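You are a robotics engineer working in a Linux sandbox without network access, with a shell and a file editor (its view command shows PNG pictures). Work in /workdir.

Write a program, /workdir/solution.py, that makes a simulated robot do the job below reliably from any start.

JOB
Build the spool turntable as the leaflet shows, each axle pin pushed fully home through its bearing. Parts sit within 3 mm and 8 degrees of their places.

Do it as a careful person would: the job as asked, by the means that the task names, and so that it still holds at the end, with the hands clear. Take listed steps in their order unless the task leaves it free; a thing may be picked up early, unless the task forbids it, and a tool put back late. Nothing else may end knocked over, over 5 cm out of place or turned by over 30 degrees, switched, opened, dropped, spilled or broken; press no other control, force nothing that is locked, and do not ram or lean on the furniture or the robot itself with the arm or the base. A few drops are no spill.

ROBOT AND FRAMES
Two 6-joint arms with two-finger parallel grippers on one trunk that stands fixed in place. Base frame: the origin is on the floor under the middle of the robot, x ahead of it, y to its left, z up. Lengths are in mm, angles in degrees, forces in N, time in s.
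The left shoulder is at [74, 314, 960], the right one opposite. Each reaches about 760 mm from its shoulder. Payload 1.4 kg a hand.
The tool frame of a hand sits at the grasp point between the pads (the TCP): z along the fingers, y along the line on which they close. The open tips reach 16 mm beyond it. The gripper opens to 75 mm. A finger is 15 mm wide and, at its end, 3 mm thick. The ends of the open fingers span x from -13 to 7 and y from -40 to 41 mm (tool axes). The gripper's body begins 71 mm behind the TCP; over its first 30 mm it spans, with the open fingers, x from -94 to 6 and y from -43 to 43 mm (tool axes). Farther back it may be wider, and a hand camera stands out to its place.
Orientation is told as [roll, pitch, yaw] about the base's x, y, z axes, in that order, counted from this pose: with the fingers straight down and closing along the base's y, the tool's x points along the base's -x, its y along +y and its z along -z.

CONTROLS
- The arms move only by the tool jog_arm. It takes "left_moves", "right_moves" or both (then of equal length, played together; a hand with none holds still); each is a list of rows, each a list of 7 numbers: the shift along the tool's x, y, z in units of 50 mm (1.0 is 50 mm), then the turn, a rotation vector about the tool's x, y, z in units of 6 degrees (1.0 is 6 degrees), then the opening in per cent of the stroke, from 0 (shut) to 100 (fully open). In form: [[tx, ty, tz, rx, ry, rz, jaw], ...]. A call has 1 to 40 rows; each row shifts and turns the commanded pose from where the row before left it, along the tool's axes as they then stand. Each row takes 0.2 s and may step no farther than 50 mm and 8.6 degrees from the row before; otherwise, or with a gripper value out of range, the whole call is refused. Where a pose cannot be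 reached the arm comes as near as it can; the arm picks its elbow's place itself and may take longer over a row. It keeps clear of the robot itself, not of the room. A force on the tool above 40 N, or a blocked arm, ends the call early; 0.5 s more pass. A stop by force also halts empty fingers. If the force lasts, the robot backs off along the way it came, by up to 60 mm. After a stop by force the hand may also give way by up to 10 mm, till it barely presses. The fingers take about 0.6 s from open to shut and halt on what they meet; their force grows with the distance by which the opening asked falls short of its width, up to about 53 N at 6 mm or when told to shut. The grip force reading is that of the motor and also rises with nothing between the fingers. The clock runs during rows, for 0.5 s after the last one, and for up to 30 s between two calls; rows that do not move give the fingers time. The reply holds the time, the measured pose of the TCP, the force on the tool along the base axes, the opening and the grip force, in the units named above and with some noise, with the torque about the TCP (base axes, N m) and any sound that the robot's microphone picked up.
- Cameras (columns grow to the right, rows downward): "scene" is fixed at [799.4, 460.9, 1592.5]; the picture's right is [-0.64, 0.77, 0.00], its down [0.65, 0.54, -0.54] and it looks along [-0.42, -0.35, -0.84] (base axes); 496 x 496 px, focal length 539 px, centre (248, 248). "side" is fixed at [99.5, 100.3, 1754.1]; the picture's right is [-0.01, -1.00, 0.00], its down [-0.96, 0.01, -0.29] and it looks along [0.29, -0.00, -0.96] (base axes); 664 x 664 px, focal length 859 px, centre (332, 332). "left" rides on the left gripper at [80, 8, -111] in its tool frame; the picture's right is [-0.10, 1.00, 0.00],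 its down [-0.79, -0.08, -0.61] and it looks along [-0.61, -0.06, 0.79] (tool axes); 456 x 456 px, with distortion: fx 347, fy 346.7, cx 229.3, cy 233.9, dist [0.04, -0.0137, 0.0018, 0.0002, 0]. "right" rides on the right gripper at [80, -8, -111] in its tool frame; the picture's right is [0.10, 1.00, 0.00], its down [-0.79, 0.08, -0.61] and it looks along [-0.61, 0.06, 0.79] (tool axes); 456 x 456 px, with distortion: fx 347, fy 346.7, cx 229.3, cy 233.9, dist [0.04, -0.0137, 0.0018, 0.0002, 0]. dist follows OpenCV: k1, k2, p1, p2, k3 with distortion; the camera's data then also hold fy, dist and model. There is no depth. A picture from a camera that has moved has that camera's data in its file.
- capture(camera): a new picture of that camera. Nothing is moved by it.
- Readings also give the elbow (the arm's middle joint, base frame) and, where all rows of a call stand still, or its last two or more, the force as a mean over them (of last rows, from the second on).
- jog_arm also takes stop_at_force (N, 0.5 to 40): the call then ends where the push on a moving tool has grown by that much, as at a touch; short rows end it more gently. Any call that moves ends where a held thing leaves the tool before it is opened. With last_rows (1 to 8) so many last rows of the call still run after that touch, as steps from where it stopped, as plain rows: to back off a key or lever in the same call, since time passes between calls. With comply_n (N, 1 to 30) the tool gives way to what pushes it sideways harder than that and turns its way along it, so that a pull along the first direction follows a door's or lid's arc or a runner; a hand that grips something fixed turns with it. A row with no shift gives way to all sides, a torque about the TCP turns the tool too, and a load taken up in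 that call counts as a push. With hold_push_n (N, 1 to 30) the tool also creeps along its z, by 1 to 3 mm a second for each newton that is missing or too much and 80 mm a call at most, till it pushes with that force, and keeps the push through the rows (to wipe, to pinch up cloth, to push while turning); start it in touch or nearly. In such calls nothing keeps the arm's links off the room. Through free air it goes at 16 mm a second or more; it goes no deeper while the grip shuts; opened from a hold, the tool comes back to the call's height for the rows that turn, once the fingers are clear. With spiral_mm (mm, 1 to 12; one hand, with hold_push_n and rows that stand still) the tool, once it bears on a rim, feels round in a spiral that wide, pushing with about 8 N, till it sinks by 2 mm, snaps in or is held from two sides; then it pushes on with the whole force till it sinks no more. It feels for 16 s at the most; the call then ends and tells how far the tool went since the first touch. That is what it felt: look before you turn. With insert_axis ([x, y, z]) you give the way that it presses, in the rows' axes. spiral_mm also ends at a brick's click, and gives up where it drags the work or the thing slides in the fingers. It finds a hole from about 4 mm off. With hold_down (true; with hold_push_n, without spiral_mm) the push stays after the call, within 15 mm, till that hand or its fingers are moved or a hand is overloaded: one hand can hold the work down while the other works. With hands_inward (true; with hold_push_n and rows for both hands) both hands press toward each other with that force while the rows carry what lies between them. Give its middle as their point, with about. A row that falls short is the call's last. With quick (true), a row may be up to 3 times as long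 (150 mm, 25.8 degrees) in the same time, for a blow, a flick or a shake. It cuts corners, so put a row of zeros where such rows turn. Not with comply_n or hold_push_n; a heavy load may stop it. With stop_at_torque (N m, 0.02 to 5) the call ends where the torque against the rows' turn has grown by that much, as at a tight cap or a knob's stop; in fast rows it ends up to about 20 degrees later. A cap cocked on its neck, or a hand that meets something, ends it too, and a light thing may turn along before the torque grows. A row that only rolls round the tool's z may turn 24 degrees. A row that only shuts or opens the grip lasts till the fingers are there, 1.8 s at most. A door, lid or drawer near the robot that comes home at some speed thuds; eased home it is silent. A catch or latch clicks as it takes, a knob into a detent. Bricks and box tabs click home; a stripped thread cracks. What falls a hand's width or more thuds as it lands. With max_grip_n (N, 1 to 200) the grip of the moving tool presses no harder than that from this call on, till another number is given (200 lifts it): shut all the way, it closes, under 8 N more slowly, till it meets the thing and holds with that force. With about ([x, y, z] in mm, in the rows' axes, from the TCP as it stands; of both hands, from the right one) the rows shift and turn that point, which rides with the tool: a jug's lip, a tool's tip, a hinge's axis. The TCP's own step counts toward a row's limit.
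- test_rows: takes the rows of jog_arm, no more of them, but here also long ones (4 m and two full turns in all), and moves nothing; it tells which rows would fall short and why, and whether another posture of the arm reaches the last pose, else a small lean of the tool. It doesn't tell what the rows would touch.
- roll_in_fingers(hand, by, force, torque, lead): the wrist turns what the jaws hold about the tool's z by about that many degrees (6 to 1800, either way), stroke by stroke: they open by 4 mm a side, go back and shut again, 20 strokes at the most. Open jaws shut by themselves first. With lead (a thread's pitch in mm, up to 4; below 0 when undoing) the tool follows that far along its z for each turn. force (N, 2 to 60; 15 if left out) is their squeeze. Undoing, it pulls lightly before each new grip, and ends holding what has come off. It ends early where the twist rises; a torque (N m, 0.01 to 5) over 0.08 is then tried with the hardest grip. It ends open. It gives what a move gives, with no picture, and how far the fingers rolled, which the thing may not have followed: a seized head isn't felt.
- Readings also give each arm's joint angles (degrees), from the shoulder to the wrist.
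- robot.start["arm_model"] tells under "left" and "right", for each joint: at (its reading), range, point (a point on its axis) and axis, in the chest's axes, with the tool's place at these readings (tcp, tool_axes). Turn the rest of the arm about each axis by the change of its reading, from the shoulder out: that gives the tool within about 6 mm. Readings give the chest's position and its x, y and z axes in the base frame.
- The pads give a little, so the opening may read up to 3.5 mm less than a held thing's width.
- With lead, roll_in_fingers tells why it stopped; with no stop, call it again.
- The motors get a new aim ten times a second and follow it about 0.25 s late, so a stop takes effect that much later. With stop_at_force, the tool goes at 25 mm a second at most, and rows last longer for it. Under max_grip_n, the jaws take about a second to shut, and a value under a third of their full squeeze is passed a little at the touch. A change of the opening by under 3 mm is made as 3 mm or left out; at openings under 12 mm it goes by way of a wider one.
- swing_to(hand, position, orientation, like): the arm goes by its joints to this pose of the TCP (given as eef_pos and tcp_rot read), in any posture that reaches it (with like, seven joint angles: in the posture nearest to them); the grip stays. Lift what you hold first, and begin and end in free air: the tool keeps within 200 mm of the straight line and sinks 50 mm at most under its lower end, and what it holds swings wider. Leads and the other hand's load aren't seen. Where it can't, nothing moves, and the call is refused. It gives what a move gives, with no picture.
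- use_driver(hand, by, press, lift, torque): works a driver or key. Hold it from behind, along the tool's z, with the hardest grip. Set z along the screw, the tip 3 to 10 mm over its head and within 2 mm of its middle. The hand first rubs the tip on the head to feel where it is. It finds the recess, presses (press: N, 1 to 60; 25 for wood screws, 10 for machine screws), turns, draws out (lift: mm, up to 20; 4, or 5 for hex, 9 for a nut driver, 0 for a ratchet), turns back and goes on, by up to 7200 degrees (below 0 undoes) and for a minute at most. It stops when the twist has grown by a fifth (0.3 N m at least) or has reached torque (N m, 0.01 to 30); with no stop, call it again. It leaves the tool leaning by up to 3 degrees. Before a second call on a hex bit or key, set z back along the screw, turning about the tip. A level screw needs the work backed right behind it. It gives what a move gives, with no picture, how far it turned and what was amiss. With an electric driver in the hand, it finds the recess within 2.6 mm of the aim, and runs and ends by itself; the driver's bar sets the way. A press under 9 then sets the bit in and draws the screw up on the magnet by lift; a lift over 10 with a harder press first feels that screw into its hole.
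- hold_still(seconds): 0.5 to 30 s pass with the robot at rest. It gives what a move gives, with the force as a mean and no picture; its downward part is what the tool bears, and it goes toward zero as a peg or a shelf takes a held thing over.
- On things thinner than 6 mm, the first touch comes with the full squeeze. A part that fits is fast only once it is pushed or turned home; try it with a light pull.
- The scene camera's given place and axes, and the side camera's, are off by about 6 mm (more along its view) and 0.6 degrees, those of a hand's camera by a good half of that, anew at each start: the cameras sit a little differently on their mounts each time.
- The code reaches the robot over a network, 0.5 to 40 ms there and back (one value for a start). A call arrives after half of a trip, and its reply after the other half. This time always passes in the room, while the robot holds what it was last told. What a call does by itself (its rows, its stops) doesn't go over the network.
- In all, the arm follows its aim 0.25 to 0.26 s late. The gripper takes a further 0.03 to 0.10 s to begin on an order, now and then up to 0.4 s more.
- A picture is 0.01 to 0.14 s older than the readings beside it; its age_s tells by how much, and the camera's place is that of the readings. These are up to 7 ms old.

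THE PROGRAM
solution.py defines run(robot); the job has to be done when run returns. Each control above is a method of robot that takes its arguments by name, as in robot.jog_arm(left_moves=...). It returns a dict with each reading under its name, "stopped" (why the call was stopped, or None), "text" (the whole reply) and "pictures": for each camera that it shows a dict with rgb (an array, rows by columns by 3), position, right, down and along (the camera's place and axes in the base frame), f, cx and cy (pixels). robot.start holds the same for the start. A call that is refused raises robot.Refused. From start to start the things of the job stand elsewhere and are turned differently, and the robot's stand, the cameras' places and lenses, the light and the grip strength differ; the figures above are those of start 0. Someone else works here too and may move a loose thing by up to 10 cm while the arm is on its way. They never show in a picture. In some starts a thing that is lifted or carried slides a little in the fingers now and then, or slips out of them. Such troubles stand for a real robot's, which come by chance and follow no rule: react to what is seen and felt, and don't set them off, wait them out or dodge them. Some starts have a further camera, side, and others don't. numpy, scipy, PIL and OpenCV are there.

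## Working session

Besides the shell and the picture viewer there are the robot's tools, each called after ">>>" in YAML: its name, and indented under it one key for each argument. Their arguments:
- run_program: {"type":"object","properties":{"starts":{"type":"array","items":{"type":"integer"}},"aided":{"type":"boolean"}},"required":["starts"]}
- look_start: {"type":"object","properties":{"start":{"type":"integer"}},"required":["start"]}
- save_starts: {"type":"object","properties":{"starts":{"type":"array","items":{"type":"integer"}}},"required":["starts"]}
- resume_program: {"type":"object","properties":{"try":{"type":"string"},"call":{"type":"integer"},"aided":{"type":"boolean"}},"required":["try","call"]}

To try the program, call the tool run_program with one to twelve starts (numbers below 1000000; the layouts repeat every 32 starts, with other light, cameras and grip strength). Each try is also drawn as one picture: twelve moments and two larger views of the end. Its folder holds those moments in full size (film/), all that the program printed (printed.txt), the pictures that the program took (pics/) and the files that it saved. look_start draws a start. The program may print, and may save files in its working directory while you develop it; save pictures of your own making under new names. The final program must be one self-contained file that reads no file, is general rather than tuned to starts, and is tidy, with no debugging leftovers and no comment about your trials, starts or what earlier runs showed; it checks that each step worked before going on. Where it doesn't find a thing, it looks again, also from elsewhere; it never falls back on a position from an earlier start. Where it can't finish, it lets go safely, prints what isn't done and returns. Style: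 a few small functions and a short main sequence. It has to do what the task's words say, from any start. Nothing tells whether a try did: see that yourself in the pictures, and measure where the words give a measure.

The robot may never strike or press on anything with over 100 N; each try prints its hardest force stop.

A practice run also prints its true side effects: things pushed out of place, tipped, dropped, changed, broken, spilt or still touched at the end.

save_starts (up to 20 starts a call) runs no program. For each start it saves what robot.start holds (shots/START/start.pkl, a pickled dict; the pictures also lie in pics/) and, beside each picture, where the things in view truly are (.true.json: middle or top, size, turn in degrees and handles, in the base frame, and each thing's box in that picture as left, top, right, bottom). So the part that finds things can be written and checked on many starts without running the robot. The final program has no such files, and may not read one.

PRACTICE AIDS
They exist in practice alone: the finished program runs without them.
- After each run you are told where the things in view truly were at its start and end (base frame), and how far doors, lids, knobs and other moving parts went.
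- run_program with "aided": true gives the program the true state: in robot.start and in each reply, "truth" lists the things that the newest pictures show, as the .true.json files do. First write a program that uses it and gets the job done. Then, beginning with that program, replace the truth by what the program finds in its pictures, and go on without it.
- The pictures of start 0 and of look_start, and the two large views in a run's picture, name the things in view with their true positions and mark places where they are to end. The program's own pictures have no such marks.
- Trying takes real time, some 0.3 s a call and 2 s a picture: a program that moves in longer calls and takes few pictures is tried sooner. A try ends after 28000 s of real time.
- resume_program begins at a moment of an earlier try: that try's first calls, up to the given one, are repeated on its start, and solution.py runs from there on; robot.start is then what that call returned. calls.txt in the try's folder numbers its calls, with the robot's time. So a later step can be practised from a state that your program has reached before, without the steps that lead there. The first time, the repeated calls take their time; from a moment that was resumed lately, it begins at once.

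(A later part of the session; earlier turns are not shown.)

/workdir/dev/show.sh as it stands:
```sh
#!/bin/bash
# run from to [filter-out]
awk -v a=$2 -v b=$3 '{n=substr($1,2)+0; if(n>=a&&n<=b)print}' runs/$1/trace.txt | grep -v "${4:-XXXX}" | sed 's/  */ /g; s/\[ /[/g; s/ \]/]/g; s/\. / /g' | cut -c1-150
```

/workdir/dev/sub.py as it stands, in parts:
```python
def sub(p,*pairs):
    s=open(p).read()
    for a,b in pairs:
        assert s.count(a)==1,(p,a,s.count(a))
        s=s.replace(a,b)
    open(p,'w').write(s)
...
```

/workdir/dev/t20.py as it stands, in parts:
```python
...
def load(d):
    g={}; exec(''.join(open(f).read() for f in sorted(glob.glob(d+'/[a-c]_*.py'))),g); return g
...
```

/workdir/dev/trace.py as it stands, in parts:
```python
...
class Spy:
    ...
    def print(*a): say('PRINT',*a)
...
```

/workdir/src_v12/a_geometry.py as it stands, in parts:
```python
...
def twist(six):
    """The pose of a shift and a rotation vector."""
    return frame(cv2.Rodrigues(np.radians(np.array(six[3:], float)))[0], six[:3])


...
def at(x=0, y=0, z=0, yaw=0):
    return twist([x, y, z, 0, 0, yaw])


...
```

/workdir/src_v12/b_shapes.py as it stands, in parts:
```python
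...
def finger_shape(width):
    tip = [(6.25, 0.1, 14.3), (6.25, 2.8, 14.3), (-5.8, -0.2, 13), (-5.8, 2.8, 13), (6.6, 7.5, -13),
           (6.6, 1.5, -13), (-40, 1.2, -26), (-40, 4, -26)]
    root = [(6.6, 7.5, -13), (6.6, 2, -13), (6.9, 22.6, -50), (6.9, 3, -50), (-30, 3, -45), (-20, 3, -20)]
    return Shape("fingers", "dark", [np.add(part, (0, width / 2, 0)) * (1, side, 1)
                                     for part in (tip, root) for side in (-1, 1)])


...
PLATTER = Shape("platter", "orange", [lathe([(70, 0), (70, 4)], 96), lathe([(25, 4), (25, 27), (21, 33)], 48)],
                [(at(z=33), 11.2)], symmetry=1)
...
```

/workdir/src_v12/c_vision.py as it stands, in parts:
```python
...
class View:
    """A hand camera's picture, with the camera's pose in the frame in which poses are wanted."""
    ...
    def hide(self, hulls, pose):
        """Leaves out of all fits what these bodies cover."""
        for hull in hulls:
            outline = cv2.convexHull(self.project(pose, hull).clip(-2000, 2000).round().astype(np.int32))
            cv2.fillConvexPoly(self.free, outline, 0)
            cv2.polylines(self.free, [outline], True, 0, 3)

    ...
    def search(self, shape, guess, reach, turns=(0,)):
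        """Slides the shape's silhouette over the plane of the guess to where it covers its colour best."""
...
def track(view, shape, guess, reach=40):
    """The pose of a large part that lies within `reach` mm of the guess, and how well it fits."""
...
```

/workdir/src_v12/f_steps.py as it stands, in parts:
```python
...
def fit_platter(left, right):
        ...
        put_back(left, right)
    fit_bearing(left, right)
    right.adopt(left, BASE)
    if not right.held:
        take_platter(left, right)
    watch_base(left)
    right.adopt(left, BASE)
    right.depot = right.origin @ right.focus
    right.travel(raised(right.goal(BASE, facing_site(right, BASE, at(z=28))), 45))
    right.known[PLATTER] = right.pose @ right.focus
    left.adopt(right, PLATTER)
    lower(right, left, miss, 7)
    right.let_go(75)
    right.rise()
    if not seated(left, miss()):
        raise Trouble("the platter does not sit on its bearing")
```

```bash
cd /workdir && dev/show.sh 047_start4196 440 470 "nudge"; echo ...;  dev/show.sh 047_start4196 482 494 "nudge"; echo ...; dev/show.sh 047_start4196 515 527 "nudge"; echo ...; dev/show.sh 047_start4196 548 577 "nudge"
```

```text
[440] INJECTED STOP in take_platter w 50.2
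[440] TROUBLE in take_platter : injected stop in take_platter 
[440] PRINT Trying again: injected stop in take_platter .
[441] grip right 64 -> 64.0 0.1
[442] = take_platter ['left', 'right']
[444] grip right 75 -> 75.0 0.0
[446] track platter q0.79 [495.9 -222 732.2 -0.1 -0.2 0.7] moved [0.2 -0.6 0.7 -0.1 -0.2 -0.]
[448] track platter q0.71 [495.7 -221.7 731.7 0.1 0 0.7] moved [0.1 0 -0.5 0.1 0 0.]
[451] track platter q0.70 [495.7 -222 731.5 -0 -0 0.7] moved [0 -0.2 -0.2 -0 -0 0.]
[451] steered [0.3 0.7 1 0.2 -0.1 0.1] lean 20 j3 101
[452] grip right 0 -> 49.9 54.9
[453] = watch_base ['left']
[454] grip left 0 -> 0.0 42.3
[456] track base q0.68 [454.1 36.9 739.6 0.7 0.6 -95.] moved [-0.5 1.9 6.9 0.7 0.6 0.6]
[457] = lower ['right', 'left', '', '']
[458] track platter q0.26 [487.4 62.1 811.5 -1 -1.7 38.9] moved [42.5 -1.7 -4 -1 -1.3 0.]
[458] TROUBLE in lower : the platter is not where it was
[458] PRINT Trying again: the platter is not where it was.
[459] grip right 0 -> 49.9 54.9
[462] letgo platter [0.6, 1.3, 1.4]
[463] grip right 75 -> 75.0 0.0
[465] CHECKPOINT
[465] == settle_pins 1014
[467] track base q0.77 [454.3 35.2 734.2 -0.6 -0.9 -95.4] moved [0.7 1.2 -4.7 -0.6 -0.9 -0.3]
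[468] track base q0.77 [455.3 36.5 735.1 -0 0 -95.3] moved [0 -0 0 -0 0 0.]
[468] seen_in pin [-0.8 0 -0.1 3.5 -0.1 -0.1] p0 q0.79
[470] track base q0.75 [456.9 40.6 733.2 0.6 0.2 -95.5] moved [-4.3 1.2 -1.9 0.6 0.2 -0.1]
...
[483] track platter q0.68 [495.5 -220.2 731.4 0 -0.2 10.3] moved [0 0.4 -0.1 0 -0.2 -0.]
[483] steered [-1.3 -0.3 -0.8 -0 0.3 0.2] lean 20 j3 101
[484] grip right 0 -> 50.2 54.9
[485] = watch_base ['left']
[486] grip left 0 -> 0.0 42.0
[488] track base q0.68 [454.2 37.7 739.4 0.6 0.7 -94.9] moved [-1.1 1.7 6.4 0.6 0.7 0.8]
[489] = lower ['right', 'left', '', '']
[490] track platter q0.50 [465.1 36.7 802 8.6 5.6 39.1] moved [11 -8.5 -12.7 8.5 5.9 -0.]
[490] offset [11.8 0.1 34.9 3.2 9.8 0.] true [6 -12 53.]
[492] track platter q0.45 [470 -6.1 790.1 -1.6 1.2 38.7] moved [-10.9 -44.9 -0.1 -10.2 -4.4 -0.1]
[492] TROUBLE in lower : the platter is not where it was
[492] PRINT Trying again: the platter is not where it was.
[493] grip right 0 -> 50.2 54.4
...
[515] track platter q0.70 [495.8 -220.3 731.8 0.1 -0.1 10.4] moved [0.2 0.3 -0 0.1 -0.1 0.]
[518] track platter q0.68 [495.8 -220.8 731.4 -0 0.1 10.4] moved [-0.1 -0.4 -0.4 -0 0.1 0.]
[518] steered [-1.3 0.1 0.5 -0.1 0.3 0.1] lean 20 j3 101
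[519] grip right 0 -> 50.2 55.2
[520] = watch_base ['left']
[521] grip left 0 -> 0.0 42.8
[523] track base q0.67 [454.3 38.3 739.5 0.6 0.8 -94.8] moved [-1.3 1.9 6.5 0.6 0.8 0.6]
[524] = lower ['right', 'left', '', '']
[525] track platter q0.29 [497.1 59.1 813.3 -1.6 0.7 38.8] moved [49.4 -11.5 -1.1 -1.7 0.8 0.]
[525] TROUBLE in lower : the platter is not where it was
[525] PRINT Trying again: the platter is not where it was.
[526] grip right 0 -> 50.2 54.7
...
[548] track platter q0.72 [496 -220.7 731.8 0.1 0.1 10.5] moved [0.2 0.2 -0.1 0.1 0.1 -0.]
[550] track platter q0.70 [496.2 -220.7 731.4 -0.1 -0.1 10.5] moved [0.1 0 -0.3 -0.1 -0.1 0.]
[550] steered [-0.1 1 0.3 0.2 -0.1 0.1] lean 20 j3 101
[551] grip right 0 -> 49.9 55.0
[552] = watch_base ['left']
[553] grip left 0 -> 0.0 42.4
[555] track base q0.68 [454.5 37.1 739.7 0.7 0.7 -94.9] moved [-0.5 2.2 7.3 0.7 0.7 0.6]
[556] = lower ['right', 'left', '', '']
[557] track platter q0.70 [457.3 26.1 819.2 -3.5 0.1 38.7] moved [-2.7 -10.3 4.4 -3.6 0.3 -0.]
[557] offset [4.1 -10.4 52.5 -2.8 -2.2 0.] true [7 -12 53.]
[559] track platter q0.88 [455.3 32.5 800.7 1.7 0.7 38.7] moved [1.1 -4 0.3 5.1 0.7 -0.]
[559] offset [2.3 -4 33.9 0.8 1.6 0.] true [2 -4 34.]
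[561] track platter q0.88 [454.1 35 786.8 0.2 -0.2 38.7] moved [0.3 -1.8 -0.2 -1.5 -1 0.]
[561] offset [1.1 -1.5 20 0.3 -0.1 -0.] true [0 -1 20.]
[563] track platter q0.82 [453.1 37.1 778.9 0.2 -0.6 38.7] moved [0.1 -0.1 0.3 -0 -0.3 0.]
[563] offset [0 0.6 12.1 0.5 -0.4 -0.] true [-1 1 12.]
[567] track platter q0.87 [452.5 35.7 775.4 -0.2 0 38.7] moved [-0.3 -0.3 -0.3 -0.4 0.6 -0.]
[567] offset [-0.5 -0.9 8.6 -0.2 -0.1 0.] true [-1 -1 9.]
[569] track platter q0.86 [452.1 36 773.9 -0.1 0.1 38.7] moved [-0.1 0.5 0.4 0.2 0.1 -0.]
[569] offset [-0.8 -0.6 7.1 -0.2 0 0.] true [-1 0 7.]
[571] track platter q0.84 [452.1 35.7 768.2 -0.2 0.3 38.7] moved [0.1 -0 -0.2 -0.1 0.2 -0.]
[571] offset [-0 -0.5 1.4 -0.3 0.1 0.] true [0 -1 1.]
[571] letgo platter [-0.5, 0.0, -2.0]
[572] grip right 75 -> 75.0 0.1
[574] track platter q0.90 [452.3 35.7 766.4 -0.4 -0.1 38.7] moved [0.1 -0.2 -1.8 -0.2 -0.3 0.]
[574] offset [0.2 -0.7 -0.4 -0.3 -0.3 -0.] true [0 -1 0.]
[577] END 1266.2
```

```bash
cd /workdir && python3 dev/mont.py /tmp/m.png 2 0.7 runs/047_start4196/ov/0458.jpg runs/047_start4196/ov/0490.jpg runs/047_start4196/ov/0525.jpg runs/047_start4196/ov/0557.jpg && cat src/c_vision.py
```

```text
# ---------------------------------------------------------------- pictures

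COLOURS = {"teal": (160, 200, 0.17), "orange": (10, 32, 0.16), "red": (-25, 12, 0.2),
           "yellow": (30, 75, 0.11), "vivid yellow": (41.5, 66, 0.34)}    # hue from, hue to, least saturation
WIDE = (7, 5, 4, 3, 2, 1.5)    # how far (pixels) each round of a wide fit seeks an edge


def sample(image, pixels):
    pixels = pixels.astype(np.float32)
    return cv2.remap(image, pixels[..., 0], pixels[..., 1], cv2.INTER_LINEAR)


def white_point(image):
    """The commonest pale tint, which is that of the grey table."""
    value = image.max(2)
    pale = np.vstack([image[(value > 50) & (value < 240) & (image.min(2) > 0.6 * value)][::9], np.ones(3)])
    tints = pale / pale.mean(1, keepdims=True)
    kinds, counts = np.unique((40 * tints).round(), axis=0, return_counts=True)
    return np.median(tints[norm(tints - kinds[counts.argmax()] / 40, axis=1) < 0.05], axis=0).astype(np.float32)


class View:
    """A hand camera's picture, with the camera's pose in the frame in which poses are wanted."""

    def __init__(self, picture, pose):
        self.pose = pose
        self.lens = np.array([[picture["f"], 0, picture["cx"]], [0, picture["fy"], picture["cy"]], [0, 0, 1]])
        self.distortion = np.array(picture["dist"], float)
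        self.image = cv2.GaussianBlur(picture["rgb"].astype(np.float32), (0, 0), 0.6)
        self.free = np.ones(self.image.shape[:2], np.float32)
        smooth = cv2.GaussianBlur(self.image, (0, 0), 0.8)
        self.hue, self.saturation, value = cv2.split(cv2.cvtColor(smooth / white_point(smooth), cv2.COLOR_RGB2HSV))
        self.brightness = np.minimum(value / np.percentile(value, 95), 1)
        self.dark = self.brightness < 0.2
        self.bleached = smooth[..., :2].min(2) > 252    # strong light whitens what is yellow

    def mask(self, colour):
        if colour == "dark":
            return self.dark.astype(np.float32)
        low, high, least = COLOURS[colour]
        strength = self.saturation * (self.brightness if "vivid" in colour else 1)    # shaded wood is yellow too
        tinted = ((self.hue - low) % 360 < high - low) & (strength > least) & ~self.dark
        return (tinted | self.bleached if colour == "yellow" else tinted).astype(np.float32)

    def share(self, colour, pose, points):
        """The share of these points that show the colour."""
        return float(sample(self.mask(colour), self.project(pose, points)[None]).mean())

    def shows(self, shape, pose):
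        """The share of a shape that lies in the free part of the picture."""
        return sample(self.free, self.project(pose, shape.points)[None]).mean()

    def project(self, pose, points):
        x, y, z = apply(inv(self.pose) @ pose, points).T
        x, y = x / np.maximum(z, 1), y / np.maximum(z, 1)
        k1, k2, p1, p2, k3 = self.distortion
        r2 = np.minimum(x * x + y * y, 1.5)
        gain = 1 + r2 * (k1 + r2 * (k2 + r2 * k3)) + 2 * (p1 * y + p2 * x)
        return np.c_[x * gain + p2 * r2, y * gain + p1 * r2] * self.lens.diagonal()[:2] + self.lens[:2, 2]

    def hide(self, hulls, pose):
        """Leaves out of all fits what these bodies cover."""
        for hull in hulls:
            outline = cv2.convexHull(self.project(pose, hull).clip(-2000, 2000).round().astype(np.int32))
            cv2.fillConvexPoly(self.free, outline, 0)
            cv2.polylines(self.free, [outline], True, 0, 3)

    def edges(self, shape, pose, reach, image, outline):
        """Model points, the picture edges nearest to them, the edges' normals and their weights."""
        index = shape.visible(apply(inv(pose), self.pose[:3, 3]), outline)
        index = index[sample(self.free, self.project(pose, shape.points)[None])[0, index] > 0.99]
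        if len(index) < 12:
            return None
        points, pixels = shape.points[index], self.project(pose, shape.points[index])
        along = self.project(pose, points + 0.1 * shape.tangents[index]) - pixels
        normals = along[:, ::-1] * (1, -1) / (norm(along, axis=1, keepdims=True) + 1e-9)
        offsets = np.arange(-reach - 1.5, reach + 1.6, 0.5)
        lines = pixels[:, None] + normals[:, None] * offsets[:, None]
        profiles, free = sample(image, lines).reshape(*lines.shape[:2], -1), sample(self.free, lines) > 0.99
        slope = norm(profiles[:, 2:] - profiles[:, :-2], axis=2) * (free[:, 2:] & free[:, :-2])
        a, b, c, offsets = slope[:, :-2], slope[:, 1:-1], slope[:, 2:], offsets[2:-2]
        peaks = b * ((b >= a) & (b > c) & (a > 0) & (c > 0)) * np.exp(-1.5 * (offsets / reach) ** 2)
        best = np.arange(len(index)), peaks.argmax(1)
        a, b, c = a[best], b[best], c[best]
        weights = np.clip((b - 3) / 12, 0, 1) * (peaks[best] > 0)
        offset = (offsets[best[1]] + 0.25 * (a - c) / np.minimum(a - 2 * b + c, -1e-6)) * (weights > 0)
        return points, pixels + normals * offset[:, None], normals, weights

    def fit(self, shape, guess, spread, reaches=(5, 4, 3, 2, 1.5), outline=False):
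        """Draws the shape onto the picture's edges; gives its pose and the share of its edges that match."""
        image = 100 * cv2.GaussianBlur(self.mask(shape.colour), (0, 0), 1) if outline else self.image
        pose, prior = guess, np.diag(1 / np.square(spread))
        for reach in reaches:
            found = self.edges(shape, pose, reach, image, outline)
            if found is None:
                return pose, 0.0
            points, targets, normals, weights = found
            for _ in range(4):
                misses = ((targets - self.project(pose, points)) * normals).sum(1)
                trust = 0.3 * weights / (1 + (misses / (0.3 * reach)) ** 2) / max(1, reach / 2) ** 2
                seen = inv(self.pose) @ pose
                spots = apply(seen, points)
                shifts = np.c_[normals, -(normals * spots[:, :2]).sum(1) / spots[:, 2]] @ seen[:3, :3]
                shifts *= self.lens[0, 0] / spots[:, 2:]
                slopes = np.c_[shifts, np.radians(np.cross(points, shifts))]
                pull = slopes.T @ (trust * misses) - prior @ untwist(inv(guess) @ pose)
                pose = pose @ twist(np.linalg.solve(slopes.T @ (slopes * trust[:, None]) + prior, pull))
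        return pose, float(np.mean(weights * (abs(misses) < 0.8)) * min(1, len(points) / (3 * shape.radius)))

    def search(self, shape, guess, reach, turns=(0,)):
        """Slides the shape's silhouette over the plane of the guess to where it covers its colour best."""
        cell, eye = shape.radius / 45, apply(inv(guess), self.pose[:3, 3])
        half, size = 75, 75 + int(reach / cell)
        grid = (np.indices((2 * size + 1,) * 2).T - size) * cell
        pixels = self.project(guess, np.c_[grid.reshape(-1, 2), np.zeros(grid.size // 2)]).reshape(grid.shape)
        colour, free = sample(self.mask(shape.colour) * self.free, pixels), sample(self.free * ~self.dark, pixels)
        best = -np.inf, guess
        for turn in turns:
            inside = np.zeros((2 * half + 1,) * 2, np.float32)
            for hull in shape.hulls:
                rays = apply(at(yaw=turn), hull) - eye
                shadow = (eye[:2] - rays[:, :2] * eye[2] / rays[:, 2:]) / cell + half
                cv2.fillConvexPoly(inside, cv2.convexHull(shadow.clip(-999, 999).round().astype(np.int32)), 1)
            around = cv2.dilate(inside, np.ones((13, 13))) - inside
            score = (cv2.matchTemplate(colour, 2 * inside - around, cv2.TM_CCORR)
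                     - cv2.matchTemplate(free, inside, cv2.TM_CCORR)) / inside.sum()
            _, top, _, place = cv2.minMaxLoc(score)
            if top > best[0]:
                best = top, guess @ at(*(np.array(place) - size + half) * cell, 0, turn)
        return best


def best_of(fits):
    return max(fits, key=lambda fit: fit[1], default=(None, 0))


def track(view, shape, guess, reach=40):
    """The pose of a large part that lies within `reach` mm of the guess, and how well it fits."""
    turn = 5 if shape.symmetry > 1 else 0.01

    def best(starts):
        return best_of(view.fit(loaded(shape), pose, (10, 10, 5, 1.5, 1.5, turn), WIDE) for pose in starts)

    roughs = [view.search(shape, raised(guess, rise), reach)[1] for rise in (0, -7, 7, -14, 14)]
    roughs = [view.fit(shape, pose, (10, 10, 4, 1.5, 1.5, turn), (14, 10, 7, 5, 3), outline=True)[0] for pose in roughs]
    pose, quality = best([guess, *roughs])
    for _ in range(3):
        ray = 0.05 * (pose - view.pose)[:3, 3]
        others = [at(yaw=-6), at(yaw=6)] if shape is BASE else [at(3), at(-3), at(0, 4), at(0, -4)]
        other, merit = best([at(*ray) @ pose, at(*-ray) @ pose] + [pose @ other for other in others])
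        if merit < quality + 0.02:
            break
        pose, quality = other, merit
    return pose, quality


def load_seen(view, shape, pose):
    """How well each small part fits the picture at its place on this holder."""
    return [view.fit(seat.shape, pose @ seat.pose, (1, 1, 1, 1, 1, 1), (2, 1.5))[1]
            for seat in STOCK if seat.holder is shape]


def leaning_fits(view, level):
    """Fits of a platter that has fallen onto the base or against it, near a pose in which it would lie level."""
    ray = (level - view.pose)[:3, 3]
    centre = at(*ray * 20 / ray[2]) @ level
    guesses = [view.search(PLATTER, centre @ at(yaw=yaw) @ pitched(16), 30)[1] for yaw in range(0, 360, 45)]
    guesses = [view.fit(PLATTER, pose, (8, 8, 10, 4, 4, 1), (8, 6, 4, 3), outline=True)[0] for pose in guesses]
    return [view.fit(PLATTER, pose, (6, 6, 8, 4, 4, 1), WIDE) for pose in guesses]


def discover(view, shape):
    """The pose of a large part that stands anywhere in plain view, however turned, or None."""
    holder, ray = shape in (STAND, BOARD), view.pose[:3, :3] @ (0, -0.3, 1)
    table = at(*view.pose[:3, 3] + ray * (TABLE - view.pose[2, 3]) / ray[2])
    score, pose = view.search(shape, table, 400, range(0, 180, 6) if holder else (0,))
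    if score < 0.55:
        return None
    pose = view.fit(shape, view.search(shape, pose, 20)[1], (8, 8, 10, 2, 2, 5), (8, 6, 4, 3), outline=True)[0]
    fits = [view.fit(shape, pose @ at(yaw=turn), (4, 4, 6, 2, 2, 2), (3, 2, 1.5))
            for turn in range(0, shape.symmetry, 180 if holder else 5)]
    if shape is PLATTER and fits[0][1] < 0.65:
        fits += leaning_fits(view, pose)
    merits = [quality + sum(load_seen(view, shape, turned)) / 3 for turned, quality in fits]
    pose, quality = view.fit(shape, fits[np.argmax(merits)][0], (10, 10, 10, 3, 3, 5))
    if quality < 0.52 or view.search(shape, pose, 3)[0] < (0.85 if shape is PLATTER else 0.68):
        return None
    if holder:
        return pose if np.ptp(merits) > 0.1 and max(load_seen(view, shape, pose)) > 0.6 else None
    return pose if pose[0, 3] < 690 else None    # farther off stands the leaflet with its drawings


def table_edge(view, shape, pose):
    """How far toward the robot the table is seen to go on from a part that stands on it."""
    xs = apply(pose, shape.points)[:, 0].min() - np.arange(10, 200, 2)
    pixels = view.project(at(0, *pose[1:3, 3]), box(xs, range(-150, 151, 10), (0,)))
    shades = sample(view.image.max(2), pixels.reshape(len(xs), -1, 2))
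    grey = np.median(shades[0])
    return np.median(xs[(abs(shades - grey) >= 0.3 * grey).argmax(0)])


def seen_in(view, seat, holder):
    """The shift and turn of a part from its seat, or None if it is not there; `holder` is its holder's pose."""
    home, pin = holder @ seat.pose, seat.part is PIN
    starts = [twist([-gap, 0, 0, roll, 0, 0]) for gap in range(0, 18, 2) for roll in (-22, 0, 22)] if pin else [at()]
    spread = (2, 0.5, 0.5, 10, 1, 1) if pin else (1.5, 1.5, 1.5, 2, 2, 2)
    pose, quality = best_of(view.fit(seat.shape, home @ start, spread, (3, 2, 1.5)) for start in starts)
    miss = untwist(inv(home) @ pose)
    if pin:
        return miss if quality > 0.45 and view.share("yellow", pose, box(*[(-3, 0, 3)] * 3)) > 0.6 else None
    empty = seat.part is WHEEL and view.share(seat.holder.colour, home, box((-4, 0, 4), (-1, 1), (7,))) > 0.5
    return miss if quality > 0.52 and norm(miss[:3]) < 3 and not empty else None


def colour_shown(view, part, pose):
    """The share of a pin, or of a bearing's seal, that shows its colour."""
    if part is PIN:
        return view.share(part.colour, pose, box(range(-4, 26, 2), (-2, 2), (-2, 2)))
    return max(view.share(part.colour, pose @ face, lathe([(7.7, 0)])) for face, _ in part.rings[::3])


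def fit_loose(view, part, guess):
    """The pose of a loose small part, and a merit made up of its edges and its colour."""
    pose, quality = view.fit(part, guess, (5, 5, 5, 3, 3, 6), WIDE)
    return pose, 0.7 * quality + 0.3 * colour_shown(view, part, pose), part


def follow(view, part, guess, inertia=0.015):
    """The pose of a loose small part within some 15 mm of the guess, and its merit. Each mm aside costs `inertia`."""
    pose = guess
    for step in (8, 3):
        starts = [frame(guess[:3, :3], pose[:3, 3] + view.pose[:3, :2] @ shift)
                  for shift in product((-step, 0, step), repeat=2)]
        pose, merit, _ = max((fit_loose(view, part, start) for start in starts),
                             key=lambda fit: fit[1] - inertia * norm((fit[0] - guess)[:3, 3] @ view.pose[:3, :2]))
    return pose, merit


def loose_parts(view, part, table, space):
    """Fits a small part to each blot of its colour: lying, standing or, where there is little `space`, leaning."""
    mask = (view.mask(part.colour) * view.free).astype(np.uint8)
    if part is PIN:
        mask = cv2.erode(mask, np.ones((4, 4)))    # leaves out the edges of the wood
        level = [(PIN, at(yaw=yaw) @ at(-6)) for yaw in range(0, 360, 15)]
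        level += [(PIN, at(yaw=yaw) @ pitched(-90)) for yaw in (0, 30, 60)]
        leaning = [(PIN, at(yaw=yaw) @ pitched(tilt) @ at(-6)) for yaw in range(0, 360, 30) for tilt in (28, -28)]
    else:
        level = [(BEARING, at(z=-3)), *((WHEEL, at(yaw=yaw) @ at(0, 3)) for yaw in range(0, 360, 15))]
        leaning = [(BEARING, at(yaw=yaw) @ pitched(tilt)) for yaw in range(0, 360, 45) for tilt in (28, 56)]
    _, _, sizes, centres = cv2.connectedComponentsWithStats(cv2.dilate(mask, np.ones((13, 13))))
    for centre in centres[(sizes[:, 4] > 220) & (sizes[:, 4] < 6000)]:
        ray = view.pose[:3, :3] @ (*cv2.undistortPoints(centre, view.lens, view.distortion).ravel(), 1)
        place = at(*view.pose[:3, 3] + ray * (table + 10 - view.pose[2, 3]) / min(ray[2], -0.05))
        if norm((place - view.pose)[:3, 3]) < 420:
            rests = level + leaning if space(place[:3, 3]) < 22 else level
            fits = sorted((fit_loose(view, shape, place @ rest) for shape, rest in rests), key=lambda fit: fit[1])
            pose, merit, shape = best_of((*follow(view, shape, pose, 0), shape) for pose, _, shape in fits[-4:])
            red_around = view.share("red", frame(view.pose[:3, :3], pose[:3, 3]), lathe([(16, 0)]))
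            if view.shows(shape, pose) > 0.65 and red_around < 0.2:
                yield pose, merit, shape


def camera_mount(picture, tool, width):
    """The camera's pose in the tool, from where its own fingers stand in the picture."""
    axes = Rotation.from_matrix(np.c_[picture["right"], picture["down"], picture["along"]]).as_matrix()
    view = View(picture, inv(tool) @ frame(axes, picture["position"]))
    view.free[300:] = 0
    fingers, spread = finger_shape(round(width)), (4, 4, 4, 0.15, 0.15, 0.15)
    view.mask = lambda colour: np.log(view.image.max(2) + 10)
    fits = [view.fit(fingers, at(*start), spread, (9, 7, 5, 3, 2, 1.5), outline=True)
            for start in product((-5, 0, 5), (-4, 0, 4), (0,))]
    return inv(best_of(fits)[0]) @ view.pose
```

View /tmp/m.png

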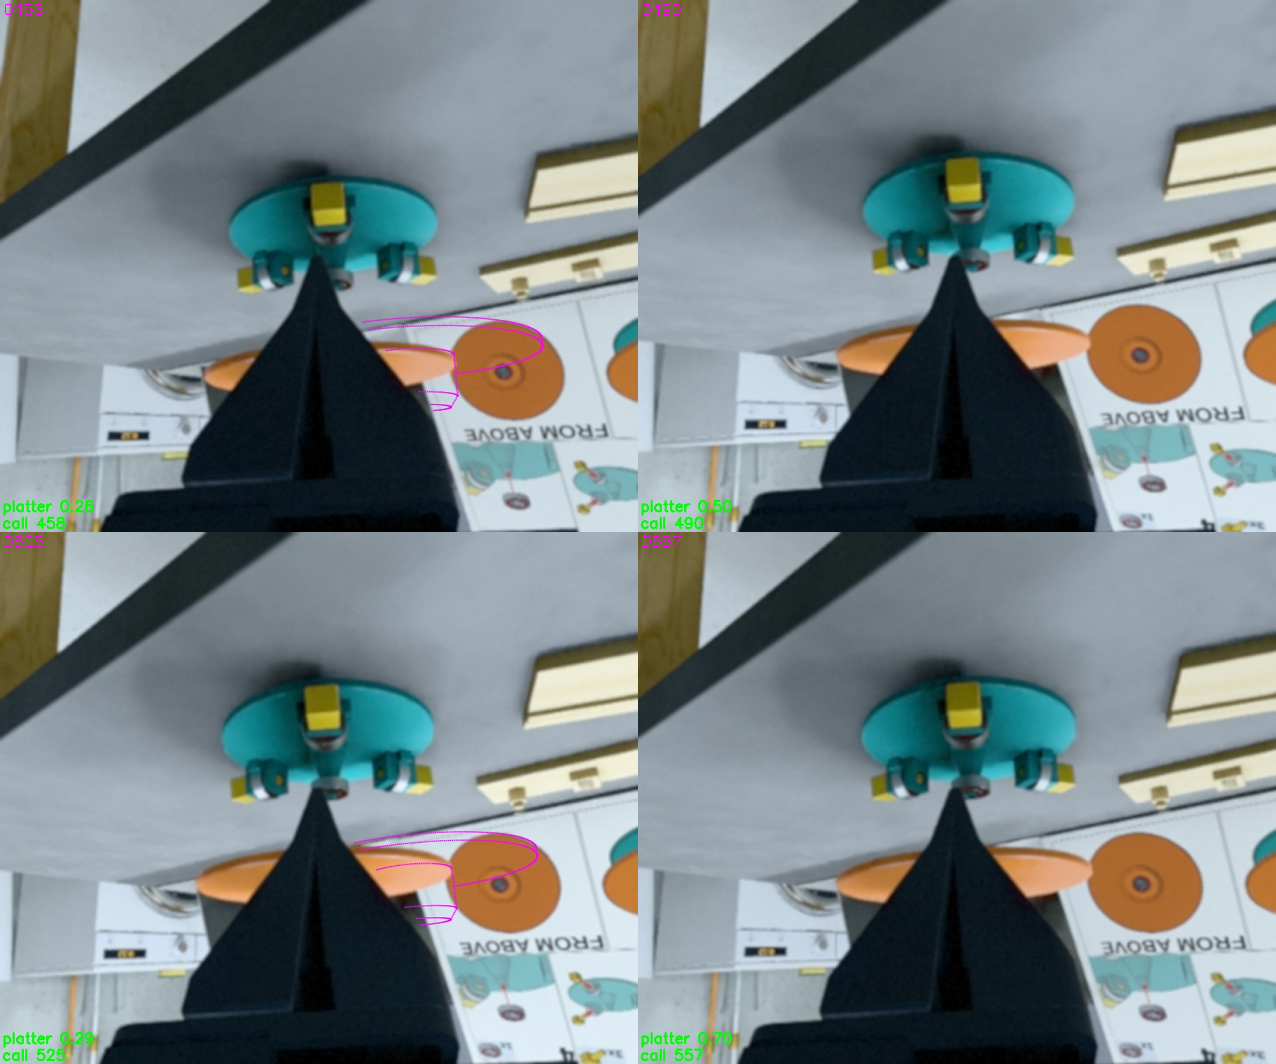

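```bash
cd /workdir && python3 - <<'E'
import glob,re
rows=[]
for f in sorted(glob.glob('runs/0[3-4]*/trace.txt')):
    L=open(f).read().split('\n')
    for i,l in enumerate(L):
        if "= lower ['right'" in l:
            t=re.search(r'track platter q([\d.]+).*moved \[(.*)\]',L[i+1])
            o=re.search(r'true \[(.*)\]',L[i+2])
            if t: rows.append((f.split('/')[1],L[i+1].split(']')[0][1:],float(t[1]),o and [float(x) for x in o[1].split()]))
import numpy as np
print(len(rows)); q=np.array([r[2] for r in rows]); print(np.percentile(q,[0,5,10,25,50,100]))
T=np.array([r[3] for r in rows if r[3]]); print(np.percentile(T,[0,5,50,95,100],axis=0))
for r in rows:
    if r[2]<.66: print(r)
E
sed -n 80,140p dev/trace.py
```

```text
101
[0.26 0.63 0.8  0.86 0.89 0.96]
[[-28.  -18.   31. ]
 [-23.2 -13.   36.6]
 [  5.   -6.   48. ]
 [ 19.2   0.   54. ]
 [ 22.    2.   56. ]]
('039_start3524', '442', 0.63, [6.0, -11.0, 52.0])
('039_start3844', '330', 0.35, None)
('045_start4164', '648', 0.32, None)
('047_start4196', '458', 0.26, None)
('047_start4196', '490', 0.5, [6.0, -12.0, 53.0])
('047_start4196', '525', 0.29, None)
        if sys._getframe(2).f_code.co_name=='locate': v.items.append((shape,*r)); say(f'  follow {shape.name} m{r[1]:.2f}',pose6(r[0]),'moved',untwist(inv(guess)@r[0]).round(1))
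    hook(globals(),'follow',_fo)
    def _st(r,l,part,place,aside,least):
        say('  strays',place.round(),aside,[(s.name[:4],round(m,2),*pose6(p)[[0,1,2,5]].round().tolist()) for p,m,s in r])
        VIEWS[-1].items+=[(s,p,m) for p,m,s in r]
    hook(globals(),'strays',_st)
    hook(globals(),'find_stray',lambda r,*a: tr('axle' if r is PIN else 'skate'))
    hook(globals(),'stray_grip',lambda r,l,p,s: say('  stray_grip lean',round(np.degrees(np.arccos(-(l.known[s]@r[0])[2,2]))),'head',round(direction((l.known[s]@r[0])[:3,1])-90),'w',round(r[1]),r[2],'room',round(l.room(raised(l.known[s]@r[0],4),r[1]+10),1)))
    hook(globals(),'lay_down',lambda r,l,p: say('  laid',pose6(l.pose@l.focus),'tool',pose6(l.pose@pitched(180))))
    for _n in ('shift_base','fetch','recover','lay_down','squeeze_pin','square_pin','lower','take_platter','watch_base'):
        if _n in globals(): hook(globals(),_n,None,lambda *a,_n=_n,**k: say('=',_n,[getattr(x,'name',getattr(x,'side',np.round(x,0) if isinstance(x,(float,np.ndarray)) and np.size(x)<4 else '')) for x in a]))
    def print(*a): say('PRINT',*a)
def true_offset():
    T=SPY[0].truth or []; b=thing(T,'teal turntable base')
    if not b: return None
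    b=np.array(b[0]['centre']); c=[np.array(t['centre'])-b-(0,0,26 if 'plat' in t['name'] else 13.5) for t in T if 'platter' in t['name'] or ('skate' in t['name'] and t['tilt']<45)]
    c=[x for x in c if norm(x[:2])<40]
    return max(c,key=lambda x:x[2]) if c else None
def checkpoint(*hands):
    sh={S.name:S for S in (BASE,STAND,BOARD,PLATTER,PIN,WHEEL,BEARING)}
    st=[{k:(({s.name:T for s,T in v.items()} if k=='known' else [s.name for s in v] if k=='missing' else getattr(v,'name',v))) for k,v in h.__dict__.items() if k not in('robot','reply')} for h in hands]
    pickle.dump((st,[s.filled for s in SEATS]),open(f'state_{SPY[0].n}.pkl','wb')); say('CHECKPOINT')
def restore(robot,blob):
    sh={S.name:S for S in (BASE,STAND,BOARD,PLATTER,PIN,WHEEL,BEARING)}; out=[]
    sts,fl=pickle.loads(blob)
    for s,f in zip(SEATS,fl): s.filled=f
    for st in sts:
        h=Hand.__new__(Hand); h.__dict__.update(st); h.known={sh[k]:T for k,T in st['known'].items()}; h.held=sh.get(h.held); h.missing={sh[k] for k in st['missing']}; h.robot=robot; Arm.reply=robot.start; out.append(h)
    return out
def tr(*names): say('truth',[(t['name'][:6],t['centre'],t['yaw'],t['tilt']) for t in SPY[0].truth or [] if any(n in t['name'] for n in names)])

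HUNTS=[]
def _fs(l,part,start):
    if len(HUNTS)>=2: raise RuntimeError('dev: hunts used up')
_find=find_stray
def find_stray(*a):
    _fs(*a)
    try: return _find(*a)
    except Trouble as e:
        if 'not to be seen' in str(e): HUNTS.append(1)
        raise
```

```bash
cd /workdir && nproc && cat > dev/first_look.py <<'E'
import glob,re,pickle,sys,os
os.environ['OMP_NUM_THREADS']='1'
from multiprocessing import Pool
exec(''.join(open(f).read() for f in sorted(glob.glob('src/[a-c]_*.py'))))
cv2.setNumThreads(1)
np.set_printoptions(suppress=True,precision=1,linewidth=200)
def job(f):
    d=os.path.dirname(f); L=open(f).read().split('\n'); out=[]
    idx=[i for i,l in enumerate(L) if "= lower ['right'" in l and 'track platter' in L[i+1]]
    if not idx or not os.path.exists(d+'/log.pkl'): return out
    log=pickle.load(open(d+'/log.pkl','rb')); fits={x[0]:x for x in pickle.load(open(d+'/fits.pkl','rb'))}
    for i in idx:
        n=int(L[i+1].split(']')[0][1:]); mv=np.array([float(x) for x in re.search(r'moved \[(.*)\]',L[i+1])[1].split()])
        _,pose,tool,w,items=fits[n]; T=items[0][1]; guess=T@inv(twist(mv))
        if 'pictures' not in log[n][1] or 'left' not in log[n][1]['pictures']: continue
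        v=View(log[n][1]['pictures']['left'],pose); v.free[365:]=0; v.hide(finger_shape(round(w)).hulls,tool)
        r=[track(v,PLATTER,guess,reach) for reach in (40,25,15,8)]
        out.append((d,n,[round(q,2) for p,q in r],[(p-guess)[:3,3].round(0) for p,q in r]))
    return out
if __name__=='__main__':
    with Pool(4) as p: R=sum(p.map(job,sorted(glob.glob('runs/0[3-4]*/trace.txt'))),[])
    Q=np.array([r[2] for r in R]); print(len(R),'under .6 per reach',(Q<.6).sum(0))
    for r in R:
        if min(r[2])<.66: print(*r)
E
time python3 dev/first_look.py
```

```text
2
101 under .6 per reach [5 1 0 0]
runs/039_start3524 442 [0.63, 0.92, 0.92, 0.92] [array([  6., -10.,   4.]), array([  9., -12.,   5.]), array([  9., -12.,   5.]), array([  9., -12.,   5.])]
runs/039_start3844 330 [0.33, 0.87, 0.87, 0.87] [array([-5.,  9.,  5.]), array([  7., -11.,   5.]), array([  7., -11.,   5.]), array([  7., -11.,   5.])]
runs/045_start4164 648 [0.32, 0.86, 0.86, 0.86] [array([ 2.,  0., -6.]), array([ 10., -12.,   7.]), array([ 10., -12.,   7.]), array([ 10., -12.,   7.])]
runs/047_start4196 458 [0.27, 0.28, 0.88, 0.89] [array([33., 26., -4.]), array([ 29., -12., -18.]), array([  7., -12.,   6.]), array([  7., -12.,   6.])]
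runs/047_start4196 490 [0.47, 0.86, 0.86, 0.86] [array([ 21.,  -5., -14.]), array([  8., -12.,   6.]), array([  8., -12.,   6.]), array([  8., -12.,   6.])]
runs/047_start4196 525 [0.44, 0.83, 0.82, 0.82] [array([-14.,  17.,  14.]), array([  7., -11.,   6.]), array([  7., -11.,   6.]), array([  7., -11.,   6.])]
real	1m27.617s
user	2m37.643s
sys	0m3.976s
```

```bash
cd /workdir && grep -n "track(" src/*.py && python3 - <<'E'
import sys; sys.path.insert(0,'dev')
from sub import sub
sub('src/c_vision.py',
('''def track(view, shape, guess, reach=40):
    """The pose of a large part that lies within `reach` mm of the guess, and how well it fits."""
    turn = 5 if shape.symmetry > 1 else 0.01
''','''def track(view, shape, guess):
    """The pose of a large part that lies within 40 mm of the guess, and how well it fits."""
    turn = 5 if shape.symmetry > 1 else 0.01
    reaches = (40, 14) if shape is PLATTER else (40,)    # behind it, the leaflet's drawings can mislead a wide search
'''),
('''reach)[1] for rise in (0, -7, 7, -14, 14)]''','''reach)[1] for rise in (0, -7, 7, -14, 14) for reach in reaches]'''))
sub('src/f_steps.py',('at(z=28))), 45))','at(z=28))), 40))'))
sub('dev/first_look.py',('track(v,PLATTER,guess,reach) for reach in (40,25,15,8)','track(v,PLATTER,guess)'),('<.66','<.78'))
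E
time python3 dev/first_look.py
```

```text
src/c_vision.py:137:def track(view, shape, guess, reach=40):
src/e_hands.py:70:            turned, merit = track(view, shape, pose @ at(yaw=180))
src/f_steps.py:108:            pose, quality = track(view, shape, left.known[shape])
101 under .6 per reach [0]
runs/045_start4133 504 [0.75] [array([ 40., -18.,   1.])]
real	0m38.001s
user	1m7.872s
sys	0m2.330s
```

```bash
cd /workdir && dev/show.sh 045_start4133 503 507 nudge; rm -rf src_v13; cp -r src src_v13; cat src/[a-g]_*.py > solution.py && python3 -m py_compile solution.py && awk 'length>120{print FILENAME": "FNR}' solution.py; grep -nE "truth|open\(|pickle|debug|TODO" solution.py; python3 - <<'E'
import ast,re
s=open('/workdir/solution.py').read(); t=ast.parse(s)
names=set()
for n in ast.walk(t):
    if isinstance(n,(ast.FunctionDef,ast.ClassDef)): names.add(n.name)
    if isinstance(n,ast.Name) and isinstance(n.ctx,ast.Store): names.add(n.id)
    if isinstance(n,ast.alias): names.add((n.asname or n.name).split('.')[0])
    if isinstance(n,ast.Attribute) and isinstance(n.ctx,ast.Store): names.add(n.attr)
print('used once:',[n for n in names if len(re.findall(r'\b'+n+r'\b',s))<2]); print(len(s.split('\n')),'lines')
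E
```

```text
[503] = lower ['right', 'left', '', '']
[504] track platter q0.72 [482.5 -14.5 813.7 6 0.4 37.4] moved [17.1 -29.9 3.4 6.2 0.3 -0.]
[504] offset [32.5 -14 51.7 4.5 4 0.] true [13 -4 51.]
[506] track platter q0.78 [429.4 10 791.1 2.9 -1 37.3] moved [-9.3 21.2 -4.1 -3.1 -1.4 0.]
[506] offset [-20.8 10.5 29.2 3 1.1 0.] true [-21 11 29.]
used once: ['run']
1420 lines
```

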